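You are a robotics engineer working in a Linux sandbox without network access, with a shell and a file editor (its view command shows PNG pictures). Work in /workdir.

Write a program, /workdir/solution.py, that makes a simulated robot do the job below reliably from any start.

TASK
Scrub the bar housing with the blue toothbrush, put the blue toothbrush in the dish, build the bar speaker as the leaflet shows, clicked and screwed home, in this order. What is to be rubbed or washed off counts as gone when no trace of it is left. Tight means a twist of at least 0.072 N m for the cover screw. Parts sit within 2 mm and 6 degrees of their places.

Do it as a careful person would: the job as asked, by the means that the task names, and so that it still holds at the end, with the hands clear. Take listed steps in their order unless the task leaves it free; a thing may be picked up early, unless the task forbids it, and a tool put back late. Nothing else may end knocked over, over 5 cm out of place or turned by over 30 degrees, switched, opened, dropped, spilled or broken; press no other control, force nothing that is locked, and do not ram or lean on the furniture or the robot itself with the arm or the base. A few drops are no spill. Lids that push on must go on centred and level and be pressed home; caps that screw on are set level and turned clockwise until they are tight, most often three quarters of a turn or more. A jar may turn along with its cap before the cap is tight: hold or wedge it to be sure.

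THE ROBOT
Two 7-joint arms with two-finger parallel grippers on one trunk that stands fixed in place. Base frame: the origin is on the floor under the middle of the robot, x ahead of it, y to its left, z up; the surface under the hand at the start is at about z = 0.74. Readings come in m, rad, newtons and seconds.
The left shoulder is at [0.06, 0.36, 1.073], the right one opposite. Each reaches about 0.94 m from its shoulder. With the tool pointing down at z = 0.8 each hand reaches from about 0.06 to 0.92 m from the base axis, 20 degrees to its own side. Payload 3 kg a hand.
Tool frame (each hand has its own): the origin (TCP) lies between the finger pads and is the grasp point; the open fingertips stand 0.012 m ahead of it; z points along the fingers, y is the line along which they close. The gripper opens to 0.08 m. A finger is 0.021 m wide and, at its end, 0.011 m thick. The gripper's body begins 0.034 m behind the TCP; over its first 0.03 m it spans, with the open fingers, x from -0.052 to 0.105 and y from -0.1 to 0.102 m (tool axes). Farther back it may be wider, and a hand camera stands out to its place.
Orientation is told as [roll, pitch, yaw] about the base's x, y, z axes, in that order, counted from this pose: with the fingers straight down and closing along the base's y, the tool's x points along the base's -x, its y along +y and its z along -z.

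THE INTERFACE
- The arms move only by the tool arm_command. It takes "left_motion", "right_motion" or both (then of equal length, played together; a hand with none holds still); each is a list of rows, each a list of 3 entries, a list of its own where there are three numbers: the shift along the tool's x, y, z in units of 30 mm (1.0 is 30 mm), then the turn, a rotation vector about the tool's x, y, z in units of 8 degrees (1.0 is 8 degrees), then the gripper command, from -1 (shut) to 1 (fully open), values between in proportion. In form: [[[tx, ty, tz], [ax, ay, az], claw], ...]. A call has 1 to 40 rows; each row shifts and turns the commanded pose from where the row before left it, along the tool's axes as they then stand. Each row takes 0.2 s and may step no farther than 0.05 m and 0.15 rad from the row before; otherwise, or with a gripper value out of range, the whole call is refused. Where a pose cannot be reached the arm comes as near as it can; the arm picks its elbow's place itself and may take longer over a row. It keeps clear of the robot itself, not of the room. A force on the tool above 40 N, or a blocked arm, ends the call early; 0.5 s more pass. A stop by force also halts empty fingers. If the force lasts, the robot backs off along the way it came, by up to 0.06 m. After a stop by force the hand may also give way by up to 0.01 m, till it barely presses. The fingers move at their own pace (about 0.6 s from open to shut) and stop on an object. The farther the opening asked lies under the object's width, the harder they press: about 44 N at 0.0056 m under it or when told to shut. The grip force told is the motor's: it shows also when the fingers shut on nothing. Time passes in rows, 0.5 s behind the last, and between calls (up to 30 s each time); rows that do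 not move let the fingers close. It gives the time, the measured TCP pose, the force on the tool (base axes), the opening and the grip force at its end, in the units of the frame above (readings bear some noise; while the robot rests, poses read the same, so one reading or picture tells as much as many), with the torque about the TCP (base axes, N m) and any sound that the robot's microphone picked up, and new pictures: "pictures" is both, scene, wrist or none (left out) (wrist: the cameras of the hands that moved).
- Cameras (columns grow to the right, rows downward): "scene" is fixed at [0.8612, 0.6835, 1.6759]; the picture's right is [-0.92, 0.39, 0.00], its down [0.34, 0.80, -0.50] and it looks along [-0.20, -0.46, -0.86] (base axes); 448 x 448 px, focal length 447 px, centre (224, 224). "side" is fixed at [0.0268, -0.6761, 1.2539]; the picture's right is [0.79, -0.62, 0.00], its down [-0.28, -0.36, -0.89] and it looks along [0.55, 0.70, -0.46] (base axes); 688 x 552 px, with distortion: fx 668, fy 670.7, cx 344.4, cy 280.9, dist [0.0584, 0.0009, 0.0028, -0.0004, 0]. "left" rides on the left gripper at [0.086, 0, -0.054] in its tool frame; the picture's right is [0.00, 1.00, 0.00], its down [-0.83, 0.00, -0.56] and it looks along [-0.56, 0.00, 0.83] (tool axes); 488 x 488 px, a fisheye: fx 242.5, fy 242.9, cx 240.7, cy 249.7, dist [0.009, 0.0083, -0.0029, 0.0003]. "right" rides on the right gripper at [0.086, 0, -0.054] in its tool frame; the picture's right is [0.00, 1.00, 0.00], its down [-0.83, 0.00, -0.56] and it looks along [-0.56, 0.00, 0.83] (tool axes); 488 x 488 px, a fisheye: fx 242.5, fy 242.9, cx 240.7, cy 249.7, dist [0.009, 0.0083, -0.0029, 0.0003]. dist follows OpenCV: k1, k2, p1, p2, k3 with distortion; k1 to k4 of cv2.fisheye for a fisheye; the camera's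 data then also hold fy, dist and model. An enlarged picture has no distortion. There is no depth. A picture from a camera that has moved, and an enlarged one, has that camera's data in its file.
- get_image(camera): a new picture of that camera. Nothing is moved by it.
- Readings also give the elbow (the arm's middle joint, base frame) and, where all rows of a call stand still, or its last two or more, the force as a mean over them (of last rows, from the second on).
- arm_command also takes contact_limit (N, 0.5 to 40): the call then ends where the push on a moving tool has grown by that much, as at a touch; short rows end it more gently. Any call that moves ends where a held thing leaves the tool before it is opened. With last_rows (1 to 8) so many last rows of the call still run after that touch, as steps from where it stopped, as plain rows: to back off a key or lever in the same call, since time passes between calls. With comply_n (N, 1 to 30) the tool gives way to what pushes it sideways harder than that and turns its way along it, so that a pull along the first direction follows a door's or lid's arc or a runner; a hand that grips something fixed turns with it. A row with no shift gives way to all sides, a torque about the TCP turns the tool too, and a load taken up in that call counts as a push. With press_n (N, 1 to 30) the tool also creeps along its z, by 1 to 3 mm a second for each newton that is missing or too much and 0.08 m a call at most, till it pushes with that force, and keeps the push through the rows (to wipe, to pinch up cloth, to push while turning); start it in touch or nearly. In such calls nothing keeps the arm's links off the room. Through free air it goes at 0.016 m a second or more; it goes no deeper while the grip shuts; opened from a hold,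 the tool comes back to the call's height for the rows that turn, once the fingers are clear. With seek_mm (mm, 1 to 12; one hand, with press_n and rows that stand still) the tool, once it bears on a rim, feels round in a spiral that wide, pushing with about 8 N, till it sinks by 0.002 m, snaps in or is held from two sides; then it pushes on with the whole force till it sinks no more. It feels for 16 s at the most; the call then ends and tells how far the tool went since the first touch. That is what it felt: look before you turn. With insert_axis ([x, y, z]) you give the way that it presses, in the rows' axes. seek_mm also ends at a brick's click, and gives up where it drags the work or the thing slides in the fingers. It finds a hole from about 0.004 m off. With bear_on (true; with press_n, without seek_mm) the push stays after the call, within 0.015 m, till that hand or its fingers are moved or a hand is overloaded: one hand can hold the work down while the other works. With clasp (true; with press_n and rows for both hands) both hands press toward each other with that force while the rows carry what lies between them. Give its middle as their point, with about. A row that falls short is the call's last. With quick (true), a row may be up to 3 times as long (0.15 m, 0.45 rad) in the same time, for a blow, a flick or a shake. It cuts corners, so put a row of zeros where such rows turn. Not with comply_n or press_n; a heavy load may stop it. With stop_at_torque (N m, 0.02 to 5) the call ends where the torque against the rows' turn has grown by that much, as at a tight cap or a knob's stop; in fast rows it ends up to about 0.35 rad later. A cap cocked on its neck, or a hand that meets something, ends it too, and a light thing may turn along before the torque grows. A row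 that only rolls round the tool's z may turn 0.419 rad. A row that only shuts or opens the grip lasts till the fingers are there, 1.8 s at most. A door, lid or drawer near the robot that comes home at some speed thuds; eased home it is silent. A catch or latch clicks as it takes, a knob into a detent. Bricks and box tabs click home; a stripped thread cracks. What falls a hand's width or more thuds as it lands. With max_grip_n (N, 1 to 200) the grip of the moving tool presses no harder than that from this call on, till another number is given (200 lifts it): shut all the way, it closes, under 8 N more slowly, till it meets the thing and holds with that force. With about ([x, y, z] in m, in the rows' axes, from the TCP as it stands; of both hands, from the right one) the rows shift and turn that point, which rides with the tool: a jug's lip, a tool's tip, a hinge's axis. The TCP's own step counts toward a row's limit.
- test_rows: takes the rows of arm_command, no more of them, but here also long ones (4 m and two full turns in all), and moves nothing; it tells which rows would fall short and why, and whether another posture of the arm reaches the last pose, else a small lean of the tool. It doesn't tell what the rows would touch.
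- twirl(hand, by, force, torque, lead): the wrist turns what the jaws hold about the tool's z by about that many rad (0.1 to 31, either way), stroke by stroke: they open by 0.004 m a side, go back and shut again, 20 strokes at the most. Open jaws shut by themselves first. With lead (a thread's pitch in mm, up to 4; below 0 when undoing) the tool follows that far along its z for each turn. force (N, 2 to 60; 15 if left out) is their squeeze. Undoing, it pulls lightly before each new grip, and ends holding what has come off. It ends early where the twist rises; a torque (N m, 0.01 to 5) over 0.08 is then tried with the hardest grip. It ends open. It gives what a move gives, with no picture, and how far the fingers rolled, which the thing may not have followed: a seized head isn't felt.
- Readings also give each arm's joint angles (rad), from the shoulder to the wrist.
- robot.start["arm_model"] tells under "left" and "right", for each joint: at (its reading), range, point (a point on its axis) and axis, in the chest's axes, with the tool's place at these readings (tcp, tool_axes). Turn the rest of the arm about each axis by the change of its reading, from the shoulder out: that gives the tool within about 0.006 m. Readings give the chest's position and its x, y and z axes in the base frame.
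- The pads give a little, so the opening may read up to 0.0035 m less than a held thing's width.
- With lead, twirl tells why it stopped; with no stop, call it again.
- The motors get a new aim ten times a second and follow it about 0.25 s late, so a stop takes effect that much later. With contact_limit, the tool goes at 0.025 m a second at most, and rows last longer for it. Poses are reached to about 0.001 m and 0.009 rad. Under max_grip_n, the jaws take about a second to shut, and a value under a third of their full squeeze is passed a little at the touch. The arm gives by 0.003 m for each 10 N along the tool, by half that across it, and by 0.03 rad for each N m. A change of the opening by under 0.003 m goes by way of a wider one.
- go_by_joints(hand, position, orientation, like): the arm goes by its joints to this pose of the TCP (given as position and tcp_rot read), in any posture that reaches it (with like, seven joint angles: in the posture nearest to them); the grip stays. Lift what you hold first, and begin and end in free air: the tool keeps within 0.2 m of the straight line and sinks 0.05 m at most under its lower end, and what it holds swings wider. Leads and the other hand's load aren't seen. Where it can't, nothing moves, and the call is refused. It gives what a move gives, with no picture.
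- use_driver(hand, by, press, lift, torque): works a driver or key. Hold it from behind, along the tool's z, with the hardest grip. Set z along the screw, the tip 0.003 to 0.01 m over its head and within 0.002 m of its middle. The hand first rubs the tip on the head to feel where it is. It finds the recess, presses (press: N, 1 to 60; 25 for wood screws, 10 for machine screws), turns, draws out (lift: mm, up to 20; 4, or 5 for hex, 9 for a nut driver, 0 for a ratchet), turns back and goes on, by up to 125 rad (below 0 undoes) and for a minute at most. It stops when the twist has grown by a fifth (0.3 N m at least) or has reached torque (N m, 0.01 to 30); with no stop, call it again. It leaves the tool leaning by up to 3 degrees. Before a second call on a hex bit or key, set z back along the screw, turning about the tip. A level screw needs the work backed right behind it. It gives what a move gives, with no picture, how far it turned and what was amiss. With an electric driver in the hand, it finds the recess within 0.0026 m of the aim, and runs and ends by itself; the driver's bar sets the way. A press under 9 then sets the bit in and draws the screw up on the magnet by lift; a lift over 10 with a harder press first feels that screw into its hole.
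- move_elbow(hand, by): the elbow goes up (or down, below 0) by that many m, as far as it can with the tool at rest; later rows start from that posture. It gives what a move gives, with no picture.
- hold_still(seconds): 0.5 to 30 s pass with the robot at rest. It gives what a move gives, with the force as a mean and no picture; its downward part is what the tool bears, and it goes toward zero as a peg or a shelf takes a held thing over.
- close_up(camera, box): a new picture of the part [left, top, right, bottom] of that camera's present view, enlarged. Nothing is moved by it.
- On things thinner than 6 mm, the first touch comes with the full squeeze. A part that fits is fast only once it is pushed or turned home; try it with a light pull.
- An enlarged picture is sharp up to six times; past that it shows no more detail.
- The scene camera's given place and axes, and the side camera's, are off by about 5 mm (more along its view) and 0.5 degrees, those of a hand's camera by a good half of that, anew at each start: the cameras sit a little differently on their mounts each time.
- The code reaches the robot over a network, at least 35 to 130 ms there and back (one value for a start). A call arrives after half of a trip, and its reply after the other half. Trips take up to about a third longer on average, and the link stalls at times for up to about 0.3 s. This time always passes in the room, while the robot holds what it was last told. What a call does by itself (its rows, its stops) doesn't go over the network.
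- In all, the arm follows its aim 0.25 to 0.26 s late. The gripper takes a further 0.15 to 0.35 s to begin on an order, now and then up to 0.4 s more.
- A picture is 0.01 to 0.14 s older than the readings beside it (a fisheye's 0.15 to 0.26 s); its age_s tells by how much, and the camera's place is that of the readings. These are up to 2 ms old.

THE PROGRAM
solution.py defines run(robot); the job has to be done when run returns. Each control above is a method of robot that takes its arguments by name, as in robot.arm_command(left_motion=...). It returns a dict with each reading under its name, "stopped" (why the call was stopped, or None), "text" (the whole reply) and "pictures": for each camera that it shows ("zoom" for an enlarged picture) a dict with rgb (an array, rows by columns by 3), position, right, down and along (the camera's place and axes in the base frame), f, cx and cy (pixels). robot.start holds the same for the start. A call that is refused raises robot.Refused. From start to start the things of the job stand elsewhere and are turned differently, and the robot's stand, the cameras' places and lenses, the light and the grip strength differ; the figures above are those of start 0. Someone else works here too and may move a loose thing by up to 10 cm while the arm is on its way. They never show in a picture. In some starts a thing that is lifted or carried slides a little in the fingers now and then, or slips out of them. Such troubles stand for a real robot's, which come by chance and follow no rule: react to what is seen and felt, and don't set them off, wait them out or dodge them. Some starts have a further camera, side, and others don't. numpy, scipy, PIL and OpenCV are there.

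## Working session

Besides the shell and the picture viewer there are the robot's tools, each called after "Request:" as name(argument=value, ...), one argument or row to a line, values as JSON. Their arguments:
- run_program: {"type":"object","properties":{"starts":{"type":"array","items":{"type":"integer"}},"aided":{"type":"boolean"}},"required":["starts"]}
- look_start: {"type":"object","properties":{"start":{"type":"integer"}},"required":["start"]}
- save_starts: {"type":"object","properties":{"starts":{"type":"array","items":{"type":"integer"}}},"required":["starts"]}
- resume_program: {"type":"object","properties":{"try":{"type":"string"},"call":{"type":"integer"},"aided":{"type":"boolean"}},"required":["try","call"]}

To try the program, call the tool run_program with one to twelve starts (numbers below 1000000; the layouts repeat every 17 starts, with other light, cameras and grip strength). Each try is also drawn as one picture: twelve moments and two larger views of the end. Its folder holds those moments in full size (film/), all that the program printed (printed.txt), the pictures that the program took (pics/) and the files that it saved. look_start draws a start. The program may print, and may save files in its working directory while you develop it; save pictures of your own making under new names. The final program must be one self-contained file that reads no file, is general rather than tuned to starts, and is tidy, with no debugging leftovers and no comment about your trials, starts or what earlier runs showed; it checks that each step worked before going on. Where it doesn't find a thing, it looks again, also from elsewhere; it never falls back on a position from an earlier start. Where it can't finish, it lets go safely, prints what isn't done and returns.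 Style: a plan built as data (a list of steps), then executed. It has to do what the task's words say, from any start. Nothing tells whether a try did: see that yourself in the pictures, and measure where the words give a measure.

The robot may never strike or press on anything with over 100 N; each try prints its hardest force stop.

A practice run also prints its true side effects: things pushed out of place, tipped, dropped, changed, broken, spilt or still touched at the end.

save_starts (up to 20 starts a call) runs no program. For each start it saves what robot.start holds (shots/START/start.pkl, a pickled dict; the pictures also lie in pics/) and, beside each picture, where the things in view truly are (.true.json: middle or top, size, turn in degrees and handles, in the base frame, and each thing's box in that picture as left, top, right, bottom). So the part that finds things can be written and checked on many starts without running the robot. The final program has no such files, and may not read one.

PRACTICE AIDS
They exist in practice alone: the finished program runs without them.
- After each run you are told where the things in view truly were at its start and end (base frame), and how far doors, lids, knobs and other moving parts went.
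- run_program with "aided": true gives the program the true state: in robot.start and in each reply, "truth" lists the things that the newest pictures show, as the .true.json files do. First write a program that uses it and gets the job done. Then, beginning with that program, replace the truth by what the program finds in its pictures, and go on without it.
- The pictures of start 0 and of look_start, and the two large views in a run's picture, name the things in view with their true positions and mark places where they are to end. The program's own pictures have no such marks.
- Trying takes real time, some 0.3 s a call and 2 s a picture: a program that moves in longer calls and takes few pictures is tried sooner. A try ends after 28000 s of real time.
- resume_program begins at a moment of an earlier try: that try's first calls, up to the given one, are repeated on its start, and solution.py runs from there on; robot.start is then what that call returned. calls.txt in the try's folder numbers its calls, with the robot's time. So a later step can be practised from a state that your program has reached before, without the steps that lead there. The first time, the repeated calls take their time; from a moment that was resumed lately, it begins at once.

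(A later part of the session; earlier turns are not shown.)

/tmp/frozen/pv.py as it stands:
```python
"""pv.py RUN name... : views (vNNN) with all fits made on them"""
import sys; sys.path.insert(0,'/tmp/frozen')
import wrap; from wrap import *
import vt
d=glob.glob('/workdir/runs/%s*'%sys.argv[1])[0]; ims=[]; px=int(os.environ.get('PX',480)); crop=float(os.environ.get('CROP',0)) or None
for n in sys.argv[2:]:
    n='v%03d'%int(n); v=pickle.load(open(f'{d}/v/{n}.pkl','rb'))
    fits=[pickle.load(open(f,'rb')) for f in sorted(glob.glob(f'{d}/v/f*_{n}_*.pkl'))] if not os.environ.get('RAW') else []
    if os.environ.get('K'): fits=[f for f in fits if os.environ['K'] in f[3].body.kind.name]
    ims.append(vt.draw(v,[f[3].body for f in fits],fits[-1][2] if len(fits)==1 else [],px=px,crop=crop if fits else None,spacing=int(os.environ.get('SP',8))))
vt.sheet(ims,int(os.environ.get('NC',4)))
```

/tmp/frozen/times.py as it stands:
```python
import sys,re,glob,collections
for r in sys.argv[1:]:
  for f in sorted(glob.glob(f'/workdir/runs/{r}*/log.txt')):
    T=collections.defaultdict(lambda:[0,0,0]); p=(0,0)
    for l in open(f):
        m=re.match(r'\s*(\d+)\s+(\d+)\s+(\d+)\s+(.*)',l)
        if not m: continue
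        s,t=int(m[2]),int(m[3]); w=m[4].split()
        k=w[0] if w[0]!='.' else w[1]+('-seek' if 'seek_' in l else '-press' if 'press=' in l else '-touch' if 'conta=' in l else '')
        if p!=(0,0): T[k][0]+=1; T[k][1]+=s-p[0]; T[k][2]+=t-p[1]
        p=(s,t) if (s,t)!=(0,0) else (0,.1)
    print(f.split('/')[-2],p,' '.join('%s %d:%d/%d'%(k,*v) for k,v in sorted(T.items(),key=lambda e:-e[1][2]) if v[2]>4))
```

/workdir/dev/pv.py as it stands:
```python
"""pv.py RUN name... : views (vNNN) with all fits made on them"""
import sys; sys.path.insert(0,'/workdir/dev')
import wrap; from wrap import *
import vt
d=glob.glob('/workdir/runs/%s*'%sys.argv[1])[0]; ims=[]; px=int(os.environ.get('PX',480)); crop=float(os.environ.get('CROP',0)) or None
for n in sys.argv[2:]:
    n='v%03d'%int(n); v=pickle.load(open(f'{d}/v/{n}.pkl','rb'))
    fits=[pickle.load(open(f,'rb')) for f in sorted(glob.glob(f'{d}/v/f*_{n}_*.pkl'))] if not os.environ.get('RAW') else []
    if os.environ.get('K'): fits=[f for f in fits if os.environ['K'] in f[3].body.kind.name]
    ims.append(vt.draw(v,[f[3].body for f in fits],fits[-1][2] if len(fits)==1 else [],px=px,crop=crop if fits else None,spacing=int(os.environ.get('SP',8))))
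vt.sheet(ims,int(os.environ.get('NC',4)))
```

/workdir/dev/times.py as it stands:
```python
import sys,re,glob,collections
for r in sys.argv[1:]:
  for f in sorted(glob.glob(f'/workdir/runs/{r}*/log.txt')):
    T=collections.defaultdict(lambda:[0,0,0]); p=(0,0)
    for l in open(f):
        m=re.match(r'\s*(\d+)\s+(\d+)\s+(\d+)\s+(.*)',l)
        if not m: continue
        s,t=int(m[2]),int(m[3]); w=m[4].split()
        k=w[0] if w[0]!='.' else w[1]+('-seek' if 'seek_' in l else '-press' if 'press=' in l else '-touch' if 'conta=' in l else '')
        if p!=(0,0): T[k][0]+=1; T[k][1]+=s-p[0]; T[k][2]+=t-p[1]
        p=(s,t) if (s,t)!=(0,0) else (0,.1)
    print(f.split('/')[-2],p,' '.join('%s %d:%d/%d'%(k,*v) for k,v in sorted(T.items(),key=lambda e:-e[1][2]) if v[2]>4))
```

```bash
cd /workdir; python3 dev/times.py 053; cat dev/lg dev/lgm; W=210 dev/lg 053_start14 | tail -62
```

```text
053_start11 (702, 1415) search 24:0/567 arm 90:518/483 pic 59:100/169 arm-touch 35:75/102 fit 39:0/35 grasp 28:3/32 calib 2:0/13 arm-press 2:4/6
053_start14 (666, 1321) search 17:0/435 arm-seek 11:185/288 arm 74:268/228 use 1:94/116 pic 40:63/114 arm-touch 27:36/52 fit 40:0/40 arm-press 7:15/24 calib 2:0/12 grasp 4:0/6
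053_start3 (378, 906) search 17:0/415 arm 43:292/211 pic 30:45/89 grasp 10:1/89 fit 24:0/32 arm-seek 1:21/30 arm-touch 8:16/23 calib 2:0/12
053_start6 (296, 812) search 18:0/498 arm 47:222/153 pic 31:51/87 fit 25:0/28 arm-touch 7:16/15 grasp 6:0/14 calib 2:0/9
#!/bin/bash
# lg RUN [from-step [to-step]] : log without the move lines ; lgm with
f=$(ls -d /workdir/runs/$1*)/log.txt
awk -v a=${2:-0} -v b=${3:-99} '/ STEP /{s=$5} s>=a && s<=b' $f | grep -v "   \. " | grep -v "  pic " | cut -c1-${W:-210}
#!/bin/bash
f=$(ls -d /workdir/runs/$1*)/log.txt
awk -v a=${2:-0} -v b=${3:-99} '/ STEP /{s=$5} s>=a && s<=b' $f | tr -s ' ' | cut -c1-${W:-210}
  53  108  129   fit housing [ 566.9  -30.7   -1.8   -0.     0.  -180. ] d [-1.5  0.8 -1.8  0.   0.   0. ] e0.53 c0.71 o1.00 n6253  v015
  53  108  130   fit housing [ 561.   -33.1    3.6   -0.     0.  -180. ] d [-7.4 -1.5  3.6 -0.  -0.   0. ] e0.41 c0.94 o1.00 n4930  v016
  53  108  130   fit housing [ 563.5  -31.4   -2.5   -0.     0.  -180. ] d [-5.   0.1 -2.4  0.   0.   0.1] e0.72 c0.86 o1.00 n4550  v017
  53  108  134   calib right [2.79, 1.68, -2.28, 0.27, -0.21, 0.02] [565.1 -30.1  -0.1   0.   -0.   -0. ]
  67  148  169   fit housing [562.1 -32.6  -1.9   0.   -0.   -0. ] d [-2.9 -2.6 -1.8  0.  -0.   0. ] e0.61 c0.96 o1.00 n5340  v018
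  67  148  170   fit housing [568.9 -28.7  -1.6   0.   -0.    0.1] d [ 3.8  1.4 -1.6 -0.  -0.   0.1] e0.62 c0.97 o1.00 n4349  v019
  67  148  170   fit housing [562.8 -33.1   4.7   0.   -0.    0.1] d [-2.3 -3.   4.8 -0.  -0.   0.2] e0.43 c0.85 o1.00 n5000  v020
  67  148  171   fit housing [562.1 -30.8  -3.    0.   -0.    0.1] d [-3.  -0.7 -2.9  0.   0.   0.1] e0.69 c0.78 o1.00 n4355  v021
  67  148  180   fit housing [562.1 -32.6  -1.9  -0.    0.  180. ] d [-3.  -2.6 -1.8  0.  -0.   0. ] e0.60 c0.92 o1.00 n4665  v018
  67  148  180   fit housing [ 567.2  -30.5    0.5   -0.     0.  -179.9] d [ 2.2 -0.4  0.5  0.  -0.   0.1] e0.49 c0.91 o1.00 n4136  v019
  67  148  181   fit housing [ 562.7  -32.4    4.7   -0.     0.  -179.9] d [-2.3 -2.4  4.8 -0.  -0.   0.2] e0.40 c0.92 o1.00 n4935  v020
  67  148  181   fit housing [ 562.1  -30.8   -3.    -0.     0.  -179.9] d [-3.  -0.7 -2.9  0.   0.   0.1] e0.63 c0.67 o1.00 n4765  v021
  67  148  189   calib left [1.3, -1.66, -3.43, 0.01, 0.01, 0.13] [565.  -30.2  -0.1   0.   -0.   -0.1]
  67  148  191   fit tool block [ 770.2 -365.1   -0.    -0.     0.1   -0.1] d [-1.6 -0.9 -0.  -0.   0.   0. ] e0.70 c0.99 o1.00 n3030  v011 v012 v013
  67  148  192   fit leaflet [902.  -20.7   0.    0.    0.    1.3] d [ 2.3 -0.4  0.  -0.   0.   0.1] e0.82 c0.72 o1.00 n1755  v011 v012 v013
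  67  148  227   search cover | [701.2  -4.3   0.1   0.2  -0.   -4.3] e0.57 c0.97 q0.51 v013
  67  148  232   search dish | [ 825.2 -114.7   -0.     0.    -0.     0.2] e0.83 c0.97 q0.81 v013
  67  148  255   search main board | [ 557.9 -498.7    0.    -0.     0.    14. ] e0.79 c0.92 q0.74 | [ 563.6 -455.4    9.1    0.     0.   157.7] e0.14 c0.24 q0.04 v013
  67  148  272   search toothbrush | [809.9 129.7   9.9   0.    0.1   0. ] e0.83 c0.93 q0.74 v013
  67  148  281   search battery | [ 569.6 -578.3   -0.     0.    -0.   165.7] e0.64 c0.93 q0.61 v013
  67  148  324   search bass tube | [839.6 311.5  -0.    0.    0.    0. ] e0.64 c0.88 q0.58 | [586.6 208.9   0.    0.   -0.   -0. ] e0.62 c0.72 q0.48 v013
  67  148  359   search driver | [861.  398.3   0.1  -0.    0.  -19.7] e0.62 c0.78 q0.52 | [676.8 423.3   0.   -0.    0.  -48.1] e0.56 c0.79 q0.44 | [ 529.8  360.6   11.6    0.     0.1 -178.1] e0.41 c0.36 q0.15
  67  148  371   search clamp | [564.8 440.4  -0.   -0.   -0.   91.3] e0.90 c0.99 q0.89 | [669.  300.7   0.   -0.    0.   50.8] e0.73 c0.97 q0.72 v013
  67  148  378   search gasket | [530.  360.4  10.7  -0.1   0.1  -0. ] e0.71 c0.86 q0.60 | [532.6 271.   10.5   0.1  -0.1  -0. ] e0.64 c0.89 q0.50 v013
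  67  148  419   search blue plug | [ 591.6 -298.3    0.1   -0.2   -0.   -32.3] e0.62 c0.75 q0.51 v013
  67  148  493   search rubber foot | [ 479.4 -317.7   -0.     0.    -0.    -0. ] e0.59 c0.90 q0.55 | [ 574.2 -394.1   -0.     0.     0.     0. ] e0.57 c0.90 q0.53 v013
  67  148  593   search screw | [ 820.4 -317.6    0.     0.     0.     0. ] e0.59 c0.97 q0.57 | [ 633.4 -321.2   -0.    -0.     0.    -0. ] e0.51 c0.80 q0.44 | [ 623.9 -365.7   -0.     0.    -0.    -0. ] e0.46 
  67  148  594 STEP 16 fit the cover
  70  181  617   search cover | [701.3  -3.8   0.    0.   -0.   -4.3] e0.56 c0.91 q0.52 v022
  70  181  618   grasp cover left [  0.    0.   24.3   0.   -0.  -90. ] open 66 cost 0.2
  74  190  630   fit cover [701.4  -4.6   0.4  -0.   -0.   -4.4] d [ 0.1 -0.8  0.4 -0.   0.  -0. ] e0.57 c0.92 o1.00 n7561  v022 v023
  82  204  649   fit cover [564.7 -30.3  45.4   0.1  -0.1  -0.5] d [ 0.  -0.3  0.4  0.1 -0.1 -0.3] e0.65 c0.76 o1.00 n2347  v024
  82  204  649   fit housing [565.  -30.2  -0.1   0.   -0.   -0.1] d [0. 0. 0. 0. 0. 0.] e0.00 c0.00 o1.00 n0 BAD v024
 103  233  690   fit housing [565.5 -31.2  -0.1   0.   -0.    0.6] d [ 0.5 -1.   0.   0.   0.   0.7] e0.70 c0.66 o1.00 n1140  v026 v027 v028
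 103  233  693   fit cover [565.4 -29.9  31.4   0.1  -0.    0.2] d [-0.1  1.3  0.4  0.  -0.  -0.5] e0.61 c0.93 o1.00 n17810  v026 v027 v028
 103  233  693   sits True [-0.1  1.3  0.4  0.  -0.  -0.5] clicked False
 103  233  694 STEP 19 set a cover screw
 107  250  719   search screw | [ 820.5 -318.3    0.    -0.    -0.    -0. ] e0.83 c0.80 q0.71 v029
 107  250  723   grasp screw right none
 107  250  724   grasp screw left none
 113  272  741   fit tool block [ 769.6 -365.3   -0.    -0.     0.1   -0.1] d [-0.6 -0.2  0.  -0.  -0.  -0. ] e0.56 c0.94 o1.00 n1775  v030 v031
 113  272  742   fit electric driver [ 769.9 -322.9    6.     0.1    0.4  179.8] d [  0.2   0.4   0.   -0.4   0.2 179.9] e0.78 c0.82 o1.00 n1690  v030 v031
 113  272  742   grasp electric driver right [ -0.  -0. 191.   0.  -0. -90.] open 51 cost 2.4
 118  281  752   fit electric driver [ 770.2 -322.7    6.4    0.1    0.5  179.9] d [ 0.3  0.2  0.4 -0.  -0.2  0.1] e0.77 c0.74 o0.88 n2952  v030 v031 v032
 129  298  776   fit electric driver [ 821.5 -322.4   20.7    0.6    0.6  179.7] d [ 1.3 -2.5 -0.1 -0.5 -0.4 -0.1] e0.73 c0.56 o1.00 n3033  v033 v034
 129  298  776   fit screw [ 820.5 -318.2    0.     0.7    0.1    0. ] d [ 0.1  0.2  0.   0.7  0.1 -0. ] e0.71 c0.60 o1.00 n231  v033
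 133  396  897 SETBACK the bit has not found the screw's recess
 136  400  905 SETBACK the right hand met something on its way down
 139  404  912 SETBACK the right hand met something on its way down
 143  408  921   fit electric driver [ 767.7 -322.1   76.1   -0.4   -0.6 -179.8] d [-0.8  1.  -0.   0.4  0.2  0.1] e0.71 c0.47 o1.00 n1187  v035
 143  408  921   fit tool block [ 770.1 -365.3   -0.    -0.     0.1   -0.1] d [ 0.5  0.1  0.   0.  -0.   0. ] e0.77 c0.94 o1.00 n770  v035
 156  456  995   fit electric driver [ 771.2 -323.6   76.6    0.3    0.2  179.8] d [-0.1  0.2 -0.   0.   0.  -0.1] e0.72 c0.48 o1.00 n1202  v036
 156  456  995   fit tool block [ 770.2 -363.6   -0.    -0.     0.1   -0. ] d [ 0.1  1.6  0.   0.  -0.   0. ] e0.77 c0.94 o1.00 n760  v036
 168  502 1066   fit electric driver [ 771.6 -321.7   76.6   -0.3    0.2  179.9] d [ 0.   0.1 -0.   0.  -0.   0.1] e0.73 c0.45 o1.00 n1197  v037
 168  502 1066   fit tool block [ 770.1 -365.3   -0.    -0.     0.1   -0. ] d [-0.1 -1.6  0.   0.  -0.  -0. ] e0.78 c0.94 o1.00 n765  v037
 177  544 1127 SETBACK the electric driver does not go home
 181  549 1135   fit electric driver [ 770.5 -323.5   76.1   -0.1   -0.1  180. ] d [ 0.1  0.3 -0.   0.1 -0.   0.1] e0.73 c0.45 o1.00 n1197  v038
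 181  549 1135   fit tool block [ 770.  -365.2   -0.    -0.     0.1   -0. ] d [-0.1  0.   0.   0.  -0.  -0. ] e0.79 c0.94 o1.00 n760  v038
 194  596 1212   fit electric driver [ 771.1 -322.8   76.    -0.     0.  -179.9] d [ 0.   0.2 -0.   0.1 -0.   0. ] e0.72 c0.51 o1.00 n1217  v039
 194  596 1212   fit tool block [ 770.1 -364.1   -0.    -0.     0.1   -0.1] d [ 0.1  1.2  0.   0.  -0.  -0. ] e0.77 c0.94 o1.00 n755  v039
 206  643 1281   fit electric driver [ 769.1 -320.7   76.2   -0.2   -0.3  179.7] d [-0.   0.3 -0.   0.1 -0.  -0. ] e0.73 c0.54 o1.00 n1217  v040
 206  643 1281   fit tool block [ 770.1 -363.6   -0.    -0.     0.1   -0. ] d [-0.   0.5  0.   0.  -0.   0. ] e0.79 c0.96 o1.00 n750  v040
```

```bash
cd /workdir; W=260 dev/lgm 053_start14 19 | sed -n 22,62p; PX=400 NC=4 python3 dev/pv.py 053_start14 33 34 35 36
```

```text
 121 286 755 . arm r 1 [ 768. -322.9 197. ] [-0.3 0.3 89.4] F [ 0.2 -0.4 -1. ] o51.0 q1,36,3 
 122 288 757 . arm r 1 [ 767.7 -322.1 197.4] [-0.6 0.2 89.8] F [-0.5 0.2 2.8] o41.9 q1,36,3 
 124 292 763 . arm r 7 [ 820.8 -317.3 275.8] [-0.2 0.3 89.8] F [ 0. -0.1 -3.3] o41.9 q1,45,3 
 125 295 768 . arm r 13 conta=6 [ 819.7 -320.1 211.4] [-0.2 0.3 89.8] F [-0.6 -0.6 -2.9] o41.9 q1,47,3 
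 127 297 771 pic v033 right
 129 298 775 pic v034 right
 129 298 776 fit electric driver [ 821.5 -322.4 20.7 0.6 0.6 179.7] d [ 1.3 -2.5 -0.1 -0.5 -0.4 -0.1] e0.73 c0.56 o1.00 n3033 v033 v034
 129 298 776 fit screw [ 820.5 -318.2 0. 0.7 0.1 0. ] d [ 0.1 0.2 0. 0.7 0.1 -0. ] e0.71 c0.60 o1.00 n231 v033
 130 300 778 . arm r 2 [ 820.8 -317.8 211.5] [ 0.4 0. 89.8] F [ 0.5 -0.3 -3.2] o41.9 q1,47,3 
 131 301 779 . arm r 2 [ 820.9 -318. 210.4] [ 0.4 0. 89.8] F [ 0.2 -0.9 -3.1] o41.9 q1,47,3 
 132 395 895 . use r 0 [ 820.9 -315.5 203.3] [ 0.3 -0.1 76.1] F [-0.7 -0.4 -3.5] o41.9 q2,48,2 turned: 0.0 stopped: the bit has found no recess
 133 396 897 . arm r 1 [ 820.7 -315.1 217.8] [ 0.3 0. 76.1] F [-0.3 -0.7 -2.2] o41.9 q2,47,3 
 133 396 897 SETBACK the bit has not found the screw's recess
 134 398 901 . arm r 7 [ 770.8 -323.3 276.5] [ 0.8 -0.3 89.6] F [-0.4 -1. -2.8] o41.9 q-1,33,5 
 135 400 904 . arm r 2 conta=6 [ 771.4 -323.2 271.8] [ 0.7 -0.2 89.6] F [ 0.9 0.4 -1.5] o41.9 q-1,33,5 TOUCH
 136 400 905 . arm r 1 [ 770.7 -323.3 285.7] [ 0.9 -0.3 89.6] F [ 0.1 -0.3 -4.4] o41.9 q-1,32,5 
 136 400 905 SETBACK the right hand met something on its way down
 137 402 908 . arm r 2 [ 768.3 -323.1 277.6] [ 0.3 -0.4 90.1] F [ 0.3 0.2 -3.8] o41.9 q-1,32,6 
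 138 403 911 . arm r 3 conta=6 [ 771. -323.3 267.8] [ 0.1 -0.5 90.1] F [ 1.7 -0.4 -3.1] o41.9 q-1,33,6 TOUCH
 139 404 912 . arm r 1 [ 769.2 -323. 282.3] [ 0.4 -0.4 90.1] F [ 0. -1. -2.9] o41.9 q-1,32,6 
 139 404 912 SETBACK the right hand met something on its way down
 140 406 915 . arm r 2 [ 770.7 -323.5 277.2] [ 0.8 -0.3 90.1] F [-0.8 0. -2.9] o41.9 q-1,33,6 
 141 407 917 . arm r 3 conta=6 [ 769.9 -322.8 266.8] [ 0.8 -0.3 90.1] F [ 0.7 0.2 -3.8] o41.9 q-1,33,6 
 143 408 920 pic v035 right
 143 408 921 fit electric driver [ 767.7 -322.1 76.1 -0.4 -0.6 -179.8] d [-0.8 1. -0. 0.4 0.2 0.1] e0.71 c0.47 o1.00 n1187 v035
 143 408 921 fit tool block [ 770.1 -365.3 -0. -0. 0.1 -0.1] d [ 0.5 0.1 0. 0. -0. 0. ] e0.77 c0.94 o1.00 n770 v035
 144 410 923 . arm r 2 [ 770.8 -322.7 266.7] [ 0.7 0.2 89.6] F [ 0.9 -0.3 -3.6] o41.9 q-1,33,5 
 145 411 924 . arm r 2 conta=3 [ 772. -322.2 263.1] [ 0.6 0.2 89.6] F [ 0. 0.9 -2.8] o41.9 q-1,34,5 
 146 412 926 . arm r 35 conta=3 [ 772.2 -322.1 259.2] [ 0.7 0.2 89.6] F [-0.2 -0.3 -3.1] o41.9 q-1,34,5 TOUCH
 147 414 930 . arm r 8 press=3 [ 772. -322.1 259.1] [ 0.6 0.2 89.6] F [0.6 0.5 1.1] o41.9 q-1,34,5 
 148 431 958 . arm r 8 press=3 seek_=3 [ 770.3 -320.8 259.4] [ 0.1 0.4 89.9] F [ 1.2 -0.4 0.1] o41.9 q-1,33,6 the right tool went since the first touch: [-0.0019, 0.0014, 0.0001]
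 149 448 984 . arm r 8 press=3 seek_=3 [ 767.5 -321.9 260.3] [-0.2 0.2 90.8] F [ 1.4 0.8 -0.7] o41.9 q-2,32,6 the right tool went since the first touch: [-0.0026, -0.0011, 0.0009]
 151 450 987 . arm r 1 [ 768.2 -321.6 260.3] [ 0. 0.3 89.8] F [ 1.9 -0.6 1.2] o41.9 q-2,32,6 
 152 451 987 . arm r 1 [ 767.5 -322. 267.7] [ 1. 0.1 89.9] F [ 0.2 -0.4 -4.5] o41.9 q-2,33,6 
 153 453 990 . arm r 5 [ 769.8 -321.3 278. ] [ 0. 0.4 89.9] F [ 0.6 -0.5 -2.7] o41.9 q-2,32,6 
 154 454 991 . arm r 3 conta=6 [ 770.6 -322.1 267.2] [ 0. 0.4 89.9] F [ 0. -0.2 -3.5] o41.9 q-2,33,6 
 156 456 995 pic v036 right
 156 456 995 fit electric driver [ 771.2 -323.6 76.6 0.3 0.2 179.8] d [-0.1 0.2 -0. 0. 0. -0.1] e0.72 c0.48 o1.00 n1202 v036
 156 456 995 fit tool block [ 770.2 -363.6 -0. -0. 0.1 -0. ] d [ 0.1 1.6 0. 0. -0. 0. ] e0.77 c0.94 o1.00 n760 v036
 157 457 997 . arm r 2 [ 771.3 -321.1 266.9] [ 0. 0.4 89.9] F [ 0.6 0.5 -3.2] o41.9 q-2,33,6 
 158 458 998 . arm r 2 conta=3 [ 769.6 -320.3 262.9] [ 0. 0.4 89.9] F [-0.2 1.1 -3.5] o41.9 q-2,33,6 
```

View /tmp/a.png

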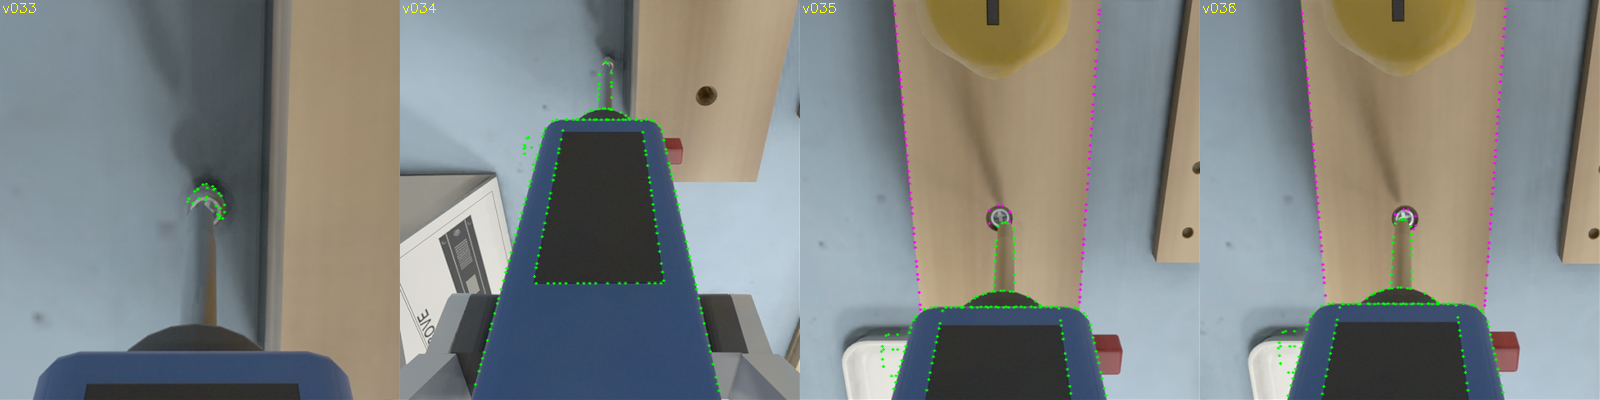

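```bash
cd /workdir; W=200 dev/lg 053_start11 7 | tail -n +6 | cut -c6-; echo; W=200 dev/lg 053_start3 4 | cut -c6-; echo; W=200 dev/lg 053_start6 10 | cut -c6-
```

```text
 213  631   fit housing [615.1  20.3  -0.   -0.   -0.   -0. ] d [ 0.2  0.4  0.  -0.  -0.   0. ] e0.61 c0.73 o1.00 n2554  v024
 231  652   fit housing [615.2  20.2  -0.   -0.   -0.   -0. ] d [ 0.1 -0.1  0.  -0.  -0.  -0. ] e0.68 c0.81 o1.00 n7412  v025 v026
 231  653   fit main board [615.5  19.9  26.7  -0.3   0.1  -0.1] d [ 0.3 -0.3  1.1 -0.3  0.1 -0. ] e0.69 c0.80 o1.00 n3405  v025 v026
 231  653   sits True [ 0.3 -0.3  1.1 -0.3  0.1 -0. ] clicked False
 231  653 STEP 10 fit the blue plug
 238  679   search blue plug | [ 891.2 -283.1   -0.     0.1   -0.  -153.4] e0.85 c0.89 q0.78 | [ 871.2 -300.1   11.2   91.4   -0.   116.7] e0.35 c0.11 q0.07 v027
 238  681   grasp blue plug right none
 238  682   grasp blue plug left none
 266  703   grasp blue plug right none
 266  704   grasp blue plug left none
 282  721   fit tool block [ 819.5 -315.5   -0.     0.     0.1    0. ] d [-0.7 -0.4  0.  -0.  -0.   0. ] e0.48 c0.94 o1.00 n1745  v029 v030
 282  724   fit electric driver [ 819.8 -272.9    6.3    0.1    0.4  179.8] d [  0.2   0.6   0.3  -0.4   0.1 179.7] e0.75 c0.84 o1.00 n1665  v029 v030
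 282  725   grasp electric driver right [ -0.  -0. 191.   0.  -0. -90.] open 51 cost 2.4
 292  735   fit electric driver [ 820.2 -272.5    6.6    0.     0.5 -179.9] d [ 0.4  0.4  0.3  0.  -0.1  0.3] e0.71 c0.75 o0.88 n2947  v029 v030 v031
 300  745   grasp blue plug right none
 300  746   grasp blue plug left none
 312  765   fit electric driver [ 888.4 -263.7   27.9   -0.1    5.9  179.9] d [ 0.8 -0.4  0.1 -0.2 -0.2 -0.3] e0.78 c0.56 o1.00 n2784  v032 v033
 324  807   search blue plug | [ 900.  -311.4   -0.     0.    -0.  -156.2] e0.83 c0.89 q0.77 v034
 324  809   grasp blue plug right none
 324  809   grasp blue plug left none
 358  850   fit electric driver [ 903.4 -289.7   27.4    0.     9.  -179.8] d [-0.3  0.1 -0.1 -0.   0.1  0. ] e0.79 c0.56 o1.00 n2782  v035 v036
 370  883   search blue plug | [ 868.4 -328.5    6.    98.1   89.7  117.6] e0.67 c0.98 q0.59 v037
 370  884   grasp blue plug right none
 370  884   grasp blue plug left none
 399  926   fit electric driver [ 875.  -308.1   27.6    4.2   -0.   -90.4] d [ 0.1  0.2 -0.   0.1 -0.   0. ] e0.74 c0.55 o1.00 n2850  v038 v039
 406  936 SETBACK the right hand finds no place to look from
 408  939 SETBACK the right arm did not get through: out of reach
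 416  952   fit electric driver [ 817.6 -272.6   74.9   -0.3   -0.5  179.5] d [-0.3  0.3 -0.1  0.2  0.1  0. ] e0.71 c0.47 o1.00 n1215  v040
 416  952   fit tool block [ 819.9 -314.7   -0.     0.     0.1   -0. ] d [ 0.3  0.8  0.   0.   0.  -0. ] e0.81 c0.90 o1.00 n765  v040
 432  973   grasp blue plug right none
 432  973   grasp blue plug left none
 442  983   grasp blue plug right none
 442  984   grasp blue plug left none
 452  994   fit tool block [ 819.4 -314.9   -0.     0.     0.1   -0.1] d [-0.4 -0.2  0.  -0.   0.  -0.1] e0.55 c0.91 o1.00 n1615  v042 v043
 452  995   fit electric driver [ 819.8 -272.9    6.2   -0.3   -0.5  179.1] d [  0.2  -0.    0.2   0.9  -0.5 179.2] e0.79 c0.85 o1.00 n1710  v042 v043
 452  996   grasp electric driver right [  0.   0. 191.   0.  -0.  90.] open 51 cost 5.4
 461 1005   fit electric driver [ 819.8 -272.8    6.3   -0.4   -0.4  179.7] d [ 0.1  0.1  0.1  0.1 -0.1  0.6] e0.75 c0.79 o0.88 n2946  v042 v043 v044
 470 1013   grasp blue plug right none
 470 1013   grasp blue plug left none
 482 1034   fit electric driver [ 889.9 -333.7   28.     5.6    0.1  -89.6] d [-1.4  0.5 -0.1  0.2  0.5 -0. ] e0.76 c0.51 o1.00 n2692  v045 v046
 494 1068   search blue plug | [ 889.4 -368.4    6.    54.9   89.5  -55.9] e0.74 c0.96 q0.65 v047
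 494 1070   grasp blue plug right none
 494 1070   grasp blue plug left none
 524 1106   fit electric driver [ 892.3 -362.1   27.7    4.1    4.4 -134.8] d [-0.4  0.  -0.1  0.   0.2 -0.1] e0.76 c0.51 o1.00 n2151  v048 v049
 536 1149   search blue plug | [ 878.6 -397.7    5.9   38.5   89.8  -65.7] e0.68 c0.92 q0.42 | [ 856.8 -407.1   11.    90.     0.1  157.3] e0.67 c0.40 q0.22 v050
 536 1150   grasp blue plug right none
 536 1151   grasp blue plug left none
 573 1198   fit electric driver [ 878.  -391.1   27.4   -0.2   -4.    -0.2] d [ 0.3  0.  -0.   0.  -0.1 -0.2] e0.74 c0.53 o1.00 n2811  v051 v052
 587 1235   search blue plug | [ 868.1 -450.6    5.9   -3.5   89.7   71.1] e0.62 c0.97 q0.55 v053
 587 1236   grasp blue plug right none
 587 1237   grasp blue plug left none
 620 1278   fit electric driver [ 870.6 -421.8   27.3    3.    -2.8  -44.6] d [ 0.4  0.3  0.1  0.1 -0.1  0.1] e0.80 c0.53 o1.00 n2140  v054 v055
 634 1318   search blue plug | [ 866.2 -485.6    5.9   11.1   89.5   88.1] e0.66 c0.97 q0.58 | [ 863.9 -459.9   20.    90.    -0.     0.6] e0.30 c0.87 q0.16 v056
 634 1319   grasp blue plug right none
 634 1320   grasp blue plug left none
 665 1351   fit electric driver [ 885.8 -461.9   27.1   -4.2   -4.2   45.8] d [ 0.3  0.3 -0.1  0.1 -0.1  0.1] e0.74 c0.48 o1.00 n2817  v057 v058
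 676 1385   search blue plug | [ 845.1 -504.8    6.1  168.5   89.5 -113.3] e0.55 c0.98 q0.49 v059
 676 1386   grasp blue plug right [ -8.5   0.7  12.4  -5.  -90.    0. ] open 32 cost 17.1

 151  586 STEP 4 fit the battery
 192  614   search battery | [ 875.9 -419.5   -0.    -0.     0.     2.1] e0.80 c0.94 q0.77 v022
 192  628   grasp battery right none
 192  630   grasp battery left none
 214  659   grasp battery right none
 214  661   grasp battery left none
 239  681   fit tool block [ 769.8 -365.    -0.    -0.     0.1   -0.1] d [-0.3  0.3  0.   0.   0.  -0. ] e0.54 c0.98 o1.00 n1675  v024 v025
 239  682   fit electric driver [ 770.1 -322.5    5.8   -0.     0.4  179.7] d [  0.3   0.5  -0.2  -0.6   0.  179.8] e0.78 c0.84 o1.00 n1695  v024 v025
 239  683   grasp electric driver right [ -0.  -0. 191.   0.  -0. -90.] open 51 cost 2.4
 248  694   fit electric driver [ 770.2 -322.1    6.    -0.1    0.4  179.9] d [ 0.1  0.4  0.2  0.1 -0.   0.2] e0.74 c0.76 o0.88 n2968  v024 v025 v026
 257  715   grasp battery right none
 257  717   grasp battery left none
 277  750   fit electric driver [ 875.3 -401.1   27.1    0.3    3.7 -179.8] d [-1.  -1.   0.1 -0.2  0.3  0.1] e0.79 c0.51 o1.00 n2874  v027 v028
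 291  774   search battery | [ 875.3 -485.7   -0.     0.     0.   174.4] e0.78 c0.95 q0.75 v029
 291  785   grasp battery right [26.8  0.7 18.2 -5.  10.   0. ] open 32 cost 23.0
 309  810   fit electric driver [ 770.8 -322.7   76.4   -0.2    0.1  179.7] d [ 0.2  0.3 -0.1  0.2 -0.  -0.2] e0.72 c0.53 o1.00 n1232  v030
 309  810   fit tool block [ 770.1 -364.7   -0.    -0.     0.1    0. ] d [0.4 0.3 0.  0.  0.  0.1] e0.80 c0.92 o1.00 n750  v030
 344  870   grasp battery right [15.8  0.8 21.6 -5.  20.   0. ] open 32 cost 25.3
 361  881 SETBACK the right arm did not get through: stopped in row 9 (right hand): the held thing left the tool; the commanded pose is now the measured one
 361  896   grasp battery right [  20.1    0.5   23.4    5.   -10.  -168. ] open 38 cost 27.3

 222  694 STEP 10 fit the blue plug
 229  726   search blue plug | [ 335.9   -9.1    6.2 -149.2   88.9  -47.8] e0.65 c0.99 q0.58 v027
 229  729   grasp blue plug right none
 229  730   grasp blue plug left none
 256  748   grasp blue plug right [-10.    6.5   9.7  90.    0.  -90. ] open 29 cost 25.5
 264  758   fit blue plug [ 336.1   -9.5    6.  -135.4   89.1  -33.2] d [ 0.2 -0.4 -0.2  0.3  0.   0.7] e0.66 c0.98 o0.90 n1777  v027 v029
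 282  780   fit blue plug [ 421.6 -494.    18.8   77.    88.7  107.3] d [ 0.2 -1.1 -0.1  1.2  0.3  0.2] e0.65 c0.98 o1.00 n570  v030
 296  805   search blue plug | [ 421.6 -494.1    5.9   -7.1   89.6   22.3] e0.70 c0.99 q0.62 | [ 427.4 -479.8   22.7   90.    -0.    29.7] e0.51 c0.97 q0.40 v031
 296  812   grasp blue plug right none
 296  812   grasp blue plug left none
```

```bash
cd /workdir; W=230 dev/lgm 053_start3 4 | tail -32 | cut -c4-; echo;  W=230 dev/lgm 053_start11 10 | grep -A14 "v038 v039" | cut -c4-; python3 - <<'P'
import cv2,glob
fs=sorted(glob.glob('/workdir/runs/053_start3/film/*'))
print(fs[-4:])
P
```

```text
 257 717 grasp battery left none
 273 740 . arm r 10 [ 862.4 -400.2 232.2] [-3.9 0.2 90.1] F [-0.3 0. -3.8] o41.9 q-3,56,1 
 274 742 . arm r 3 conta=6 [ 862.8 -400.2 218.2] [-4. 0.2 90.1] F [-0.6 -0.2 -3.4] o41.9 q-3,57,1 
 276 746 pic v027 right
 277 749 pic v028 right
 277 750 fit electric driver [ 875.3 -401.1 27.1 0.3 3.7 -179.8] d [-1. -1. 0.1 -0.2 0.3 0.1] e0.79 c0.51 o1.00 n2874 v027 v028
 279 752 . arm r 2 [ 862.6 -400.3 217.6] [-4.4 0.2 89.6] F [-0.5 -0.4 -3.4] o41.9 q-3,56,1 
 281 755 . arm r 7 conta=3 [ 862.4 -400.2 193. ] [-4.4 0.2 89.6] F [ 0.3 -0.2 -3.5] o41.9 q-3,57,1 
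 286 761 . arm r 18 conta=4 [ 862.2 -471. 192.6] [-4.4 0.1 89.6] F [ 0.5 0. -3.3] o41.9 q-8,60,1 
 287 762 . arm r 2 [ 860.5 -466.6 224.3] [-4.4 0.2 89.6] F [ 0.5 0.2 -2.5] o41.9 q-8,58,1 
 290 767 . arm r 10 [ 823.5 -431.1 272.9] [ -0.1 8. 134.7] F [ 0.5 0.8 -2.8] o41.9 q-8,41,6 
0 291 771 pic v029 right
0 291 774 search battery | [ 875.3 -485.7 -0. 0. 0. 174.4] e0.78 c0.95 q0.75 v029
0 291 785 grasp battery right [26.8 0.7 18.2 -5. 10. 0. ] open 32 cost 23.0
1 307 803 . arm r 7 [ 768. -321.7 276.2] [-0.3 0. 89.7] F [-1.1 0.2 -3.7] o41.9 q2,31,1 
2 308 805 . arm r 2 conta=6 [ 770.5 -323.1 267.2] [-0.3 0. 89.7] F [-0.4 0.6 -2.8] o41.9 q2,32,1 
4 309 809 pic v030 right
4 309 810 fit electric driver [ 770.8 -322.7 76.4 -0.2 0.1 179.7] d [ 0.2 0.3 -0.1 0.2 -0. -0.2] e0.72 c0.53 o1.00 n1232 v030
4 309 810 fit tool block [ 770.1 -364.7 -0. -0. 0.1 0. ] d [0.4 0.3 0. 0. 0. 0.1] e0.80 c0.92 o1.00 n750 v030
5 311 813 . arm r 2 [ 770.4 -322.9 267.6] [-0.3 0. 89.8] F [ 0.2 0.2 -2.6] o41.9 q2,32,1 
6 312 814 . arm r 2 conta=3 [ 770.7 -322.9 263.8] [-0.3 0. 89.8] F [ 0.5 -0.4 -3.4] o41.9 q2,32,1 
7 316 820 . arm r 35 conta=3 [ 770.2 -323. 233.9] [-0.2 0.2 89.8] F [-0.3 0.4 -2.9] o41.9 q2,34,1 TOUCH
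8 319 823 . arm r 8 press=3 [ 770. -323.1 225.2] [-0.2 0.3 89.8] F [-0.6 0.6 -3.3] o41.9 q2,34,1 
9 340 853 . arm r 8 press=3 seek_=3 [ 766.8 -323.2 197.9] [-1.3 0.3 91. ] F [ 1.2 0.6 -1.2] o41.9 q2,35,2 the right tool went since the first touch: [-0.0033, -0.0004, 0.0]
1 343 855 . arm r 1 [ 766. -323.6 196.7] [-0.8 0.3 91. ] F [-0.5 -0.4 -1.5] o45.0 q2,35,2 
2 344 856 . arm r 1 [ 766.1 -322.8 232.2] [-0.8 0.3 90. ] F [ 0.9 0.2 -1.1] o45.0 q2,33,2 
2 344 870 grasp battery right [15.8 0.8 21.6 -5. 20. 0. ] open 32 cost 25.3
3 359 878 . arm r 1 [ 766.5 -323.3 232. ] [-0.9 0.3 90. ] F [-0.8 1. 0.4] o41.6 q2,33,2 
4 361 881 . arm r 17 [ 799.2 -383.2 243.5] [ -6.6 2.9 119.5] F [-0.3 -0.1 -0.5] o32.2 q-7,35,6 stopped in row 9 (right hand): the held thing left the tool; the commanded pose is now the measured one
4 361 881 SETBACK the right arm did not get through: stopped in row 9 (right hand): the held thing left the tool; the commanded pose is now the measured one
4 361 896 grasp battery right [ 20.1 0.5 23.4 5. -10. -168. ] open 38 cost 27.3
5 378 906 . arm r 1 [ 799.2 -382.3 244.3] [ -6.6 2.9 119.5] F [-0.5 -0.3 -0.5] o37.8 q-7,35,6 

0 399 926 fit electric driver [ 875. -308.1 27.6 4.2 -0. -90.4] d [ 0.1 0.2 -0. 0.1 -0. 0. ] e0.74 c0.55 o1.00 n2850 v038 v039
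1 401 927 . arm r 2 [ 861. -306.9 218.3] [ 0.2 3.6 179.8] F [-0.4 -0.4 -2.8] o41.9 q-8,59,25 
2 403 930 . arm r 7 conta=3 [ 860.8 -305.9 193.9] [ 0.2 3.6 179.8] F [ 0.4 -0.4 -3.7] o41.9 q-8,60,25 
3 405 934 . arm r 9 conta=4 [ 866.5 -340.3 193. ] [ 0.2 3.6 179.8] F [ 0.2 -0.1 -3.2] o41.9 q-10,62,25 
4 406 935 . arm r 2 [ 866.2 -336. 222.8] [ 0.2 3.4 -179.7] F [ 0.2 0.2 -3.2] o41.9 q-9,61,25 
4 406 936 SETBACK the right hand finds no place to look from
5 408 939 . arm r 17 [ 863.9 -336.1 279.1] [ 0.2 3.5 -179.7] F [ 0.7 -0.8 -3.2] o41.9 q-5,65,24 right hand out of reach, approached as far as the arm can: row 2 (row 2: the arm is stretched; short by 0.012 m and 0.0 rad)
5 408 939 SETBACK the right arm did not get through: out of reach
6 413 946 . arm r 16 [ 820.4 -274.5 276. ] [ 0.6 -0.7 89.7] F [ 0.8 0.9 -3. ] o41.9 q11,47,-9 
7 414 948 . arm r 2 conta=6 [ 819.2 -273.9 265.7] [ 0.7 -0.7 89.7] F [-1.2 -0.1 -3. ] o41.9 q12,47,-9 
9 416 952 pic v040 right
9 416 952 fit electric driver [ 817.6 -272.6 74.9 -0.3 -0.5 179.5] d [-0.3 0.3 -0.1 0.2 0.1 0. ] e0.71 c0.47 o1.00 n1215 v040
9 416 952 fit tool block [ 819.9 -314.7 -0. 0. 0.1 -0. ] d [ 0.3 0.8 0. 0. 0. -0. ] e0.81 c0.90 o1.00 n765 v040
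0 417 954 . arm r 2 [ 820.7 -272.3 266. ] [ 0.6 -0.7 89.7] F [-0.6 -0.5 -3.1] o41.9 q12,47,-9 
1 418 956 . arm r 2 conta=3 [ 822.2 -273.4 263.3] [ 0.6 -0.7 89.7] F [ 0.4 -0.1 -4. ] o41.9 q11,48,-9 
['/workdir/runs/053_start3/film/08_232s.png', '/workdir/runs/053_start3/film/09_273s.png', '/workdir/runs/053_start3/film/10_341s.png', '/workdir/runs/053_start3/film/11_378s.png']
```

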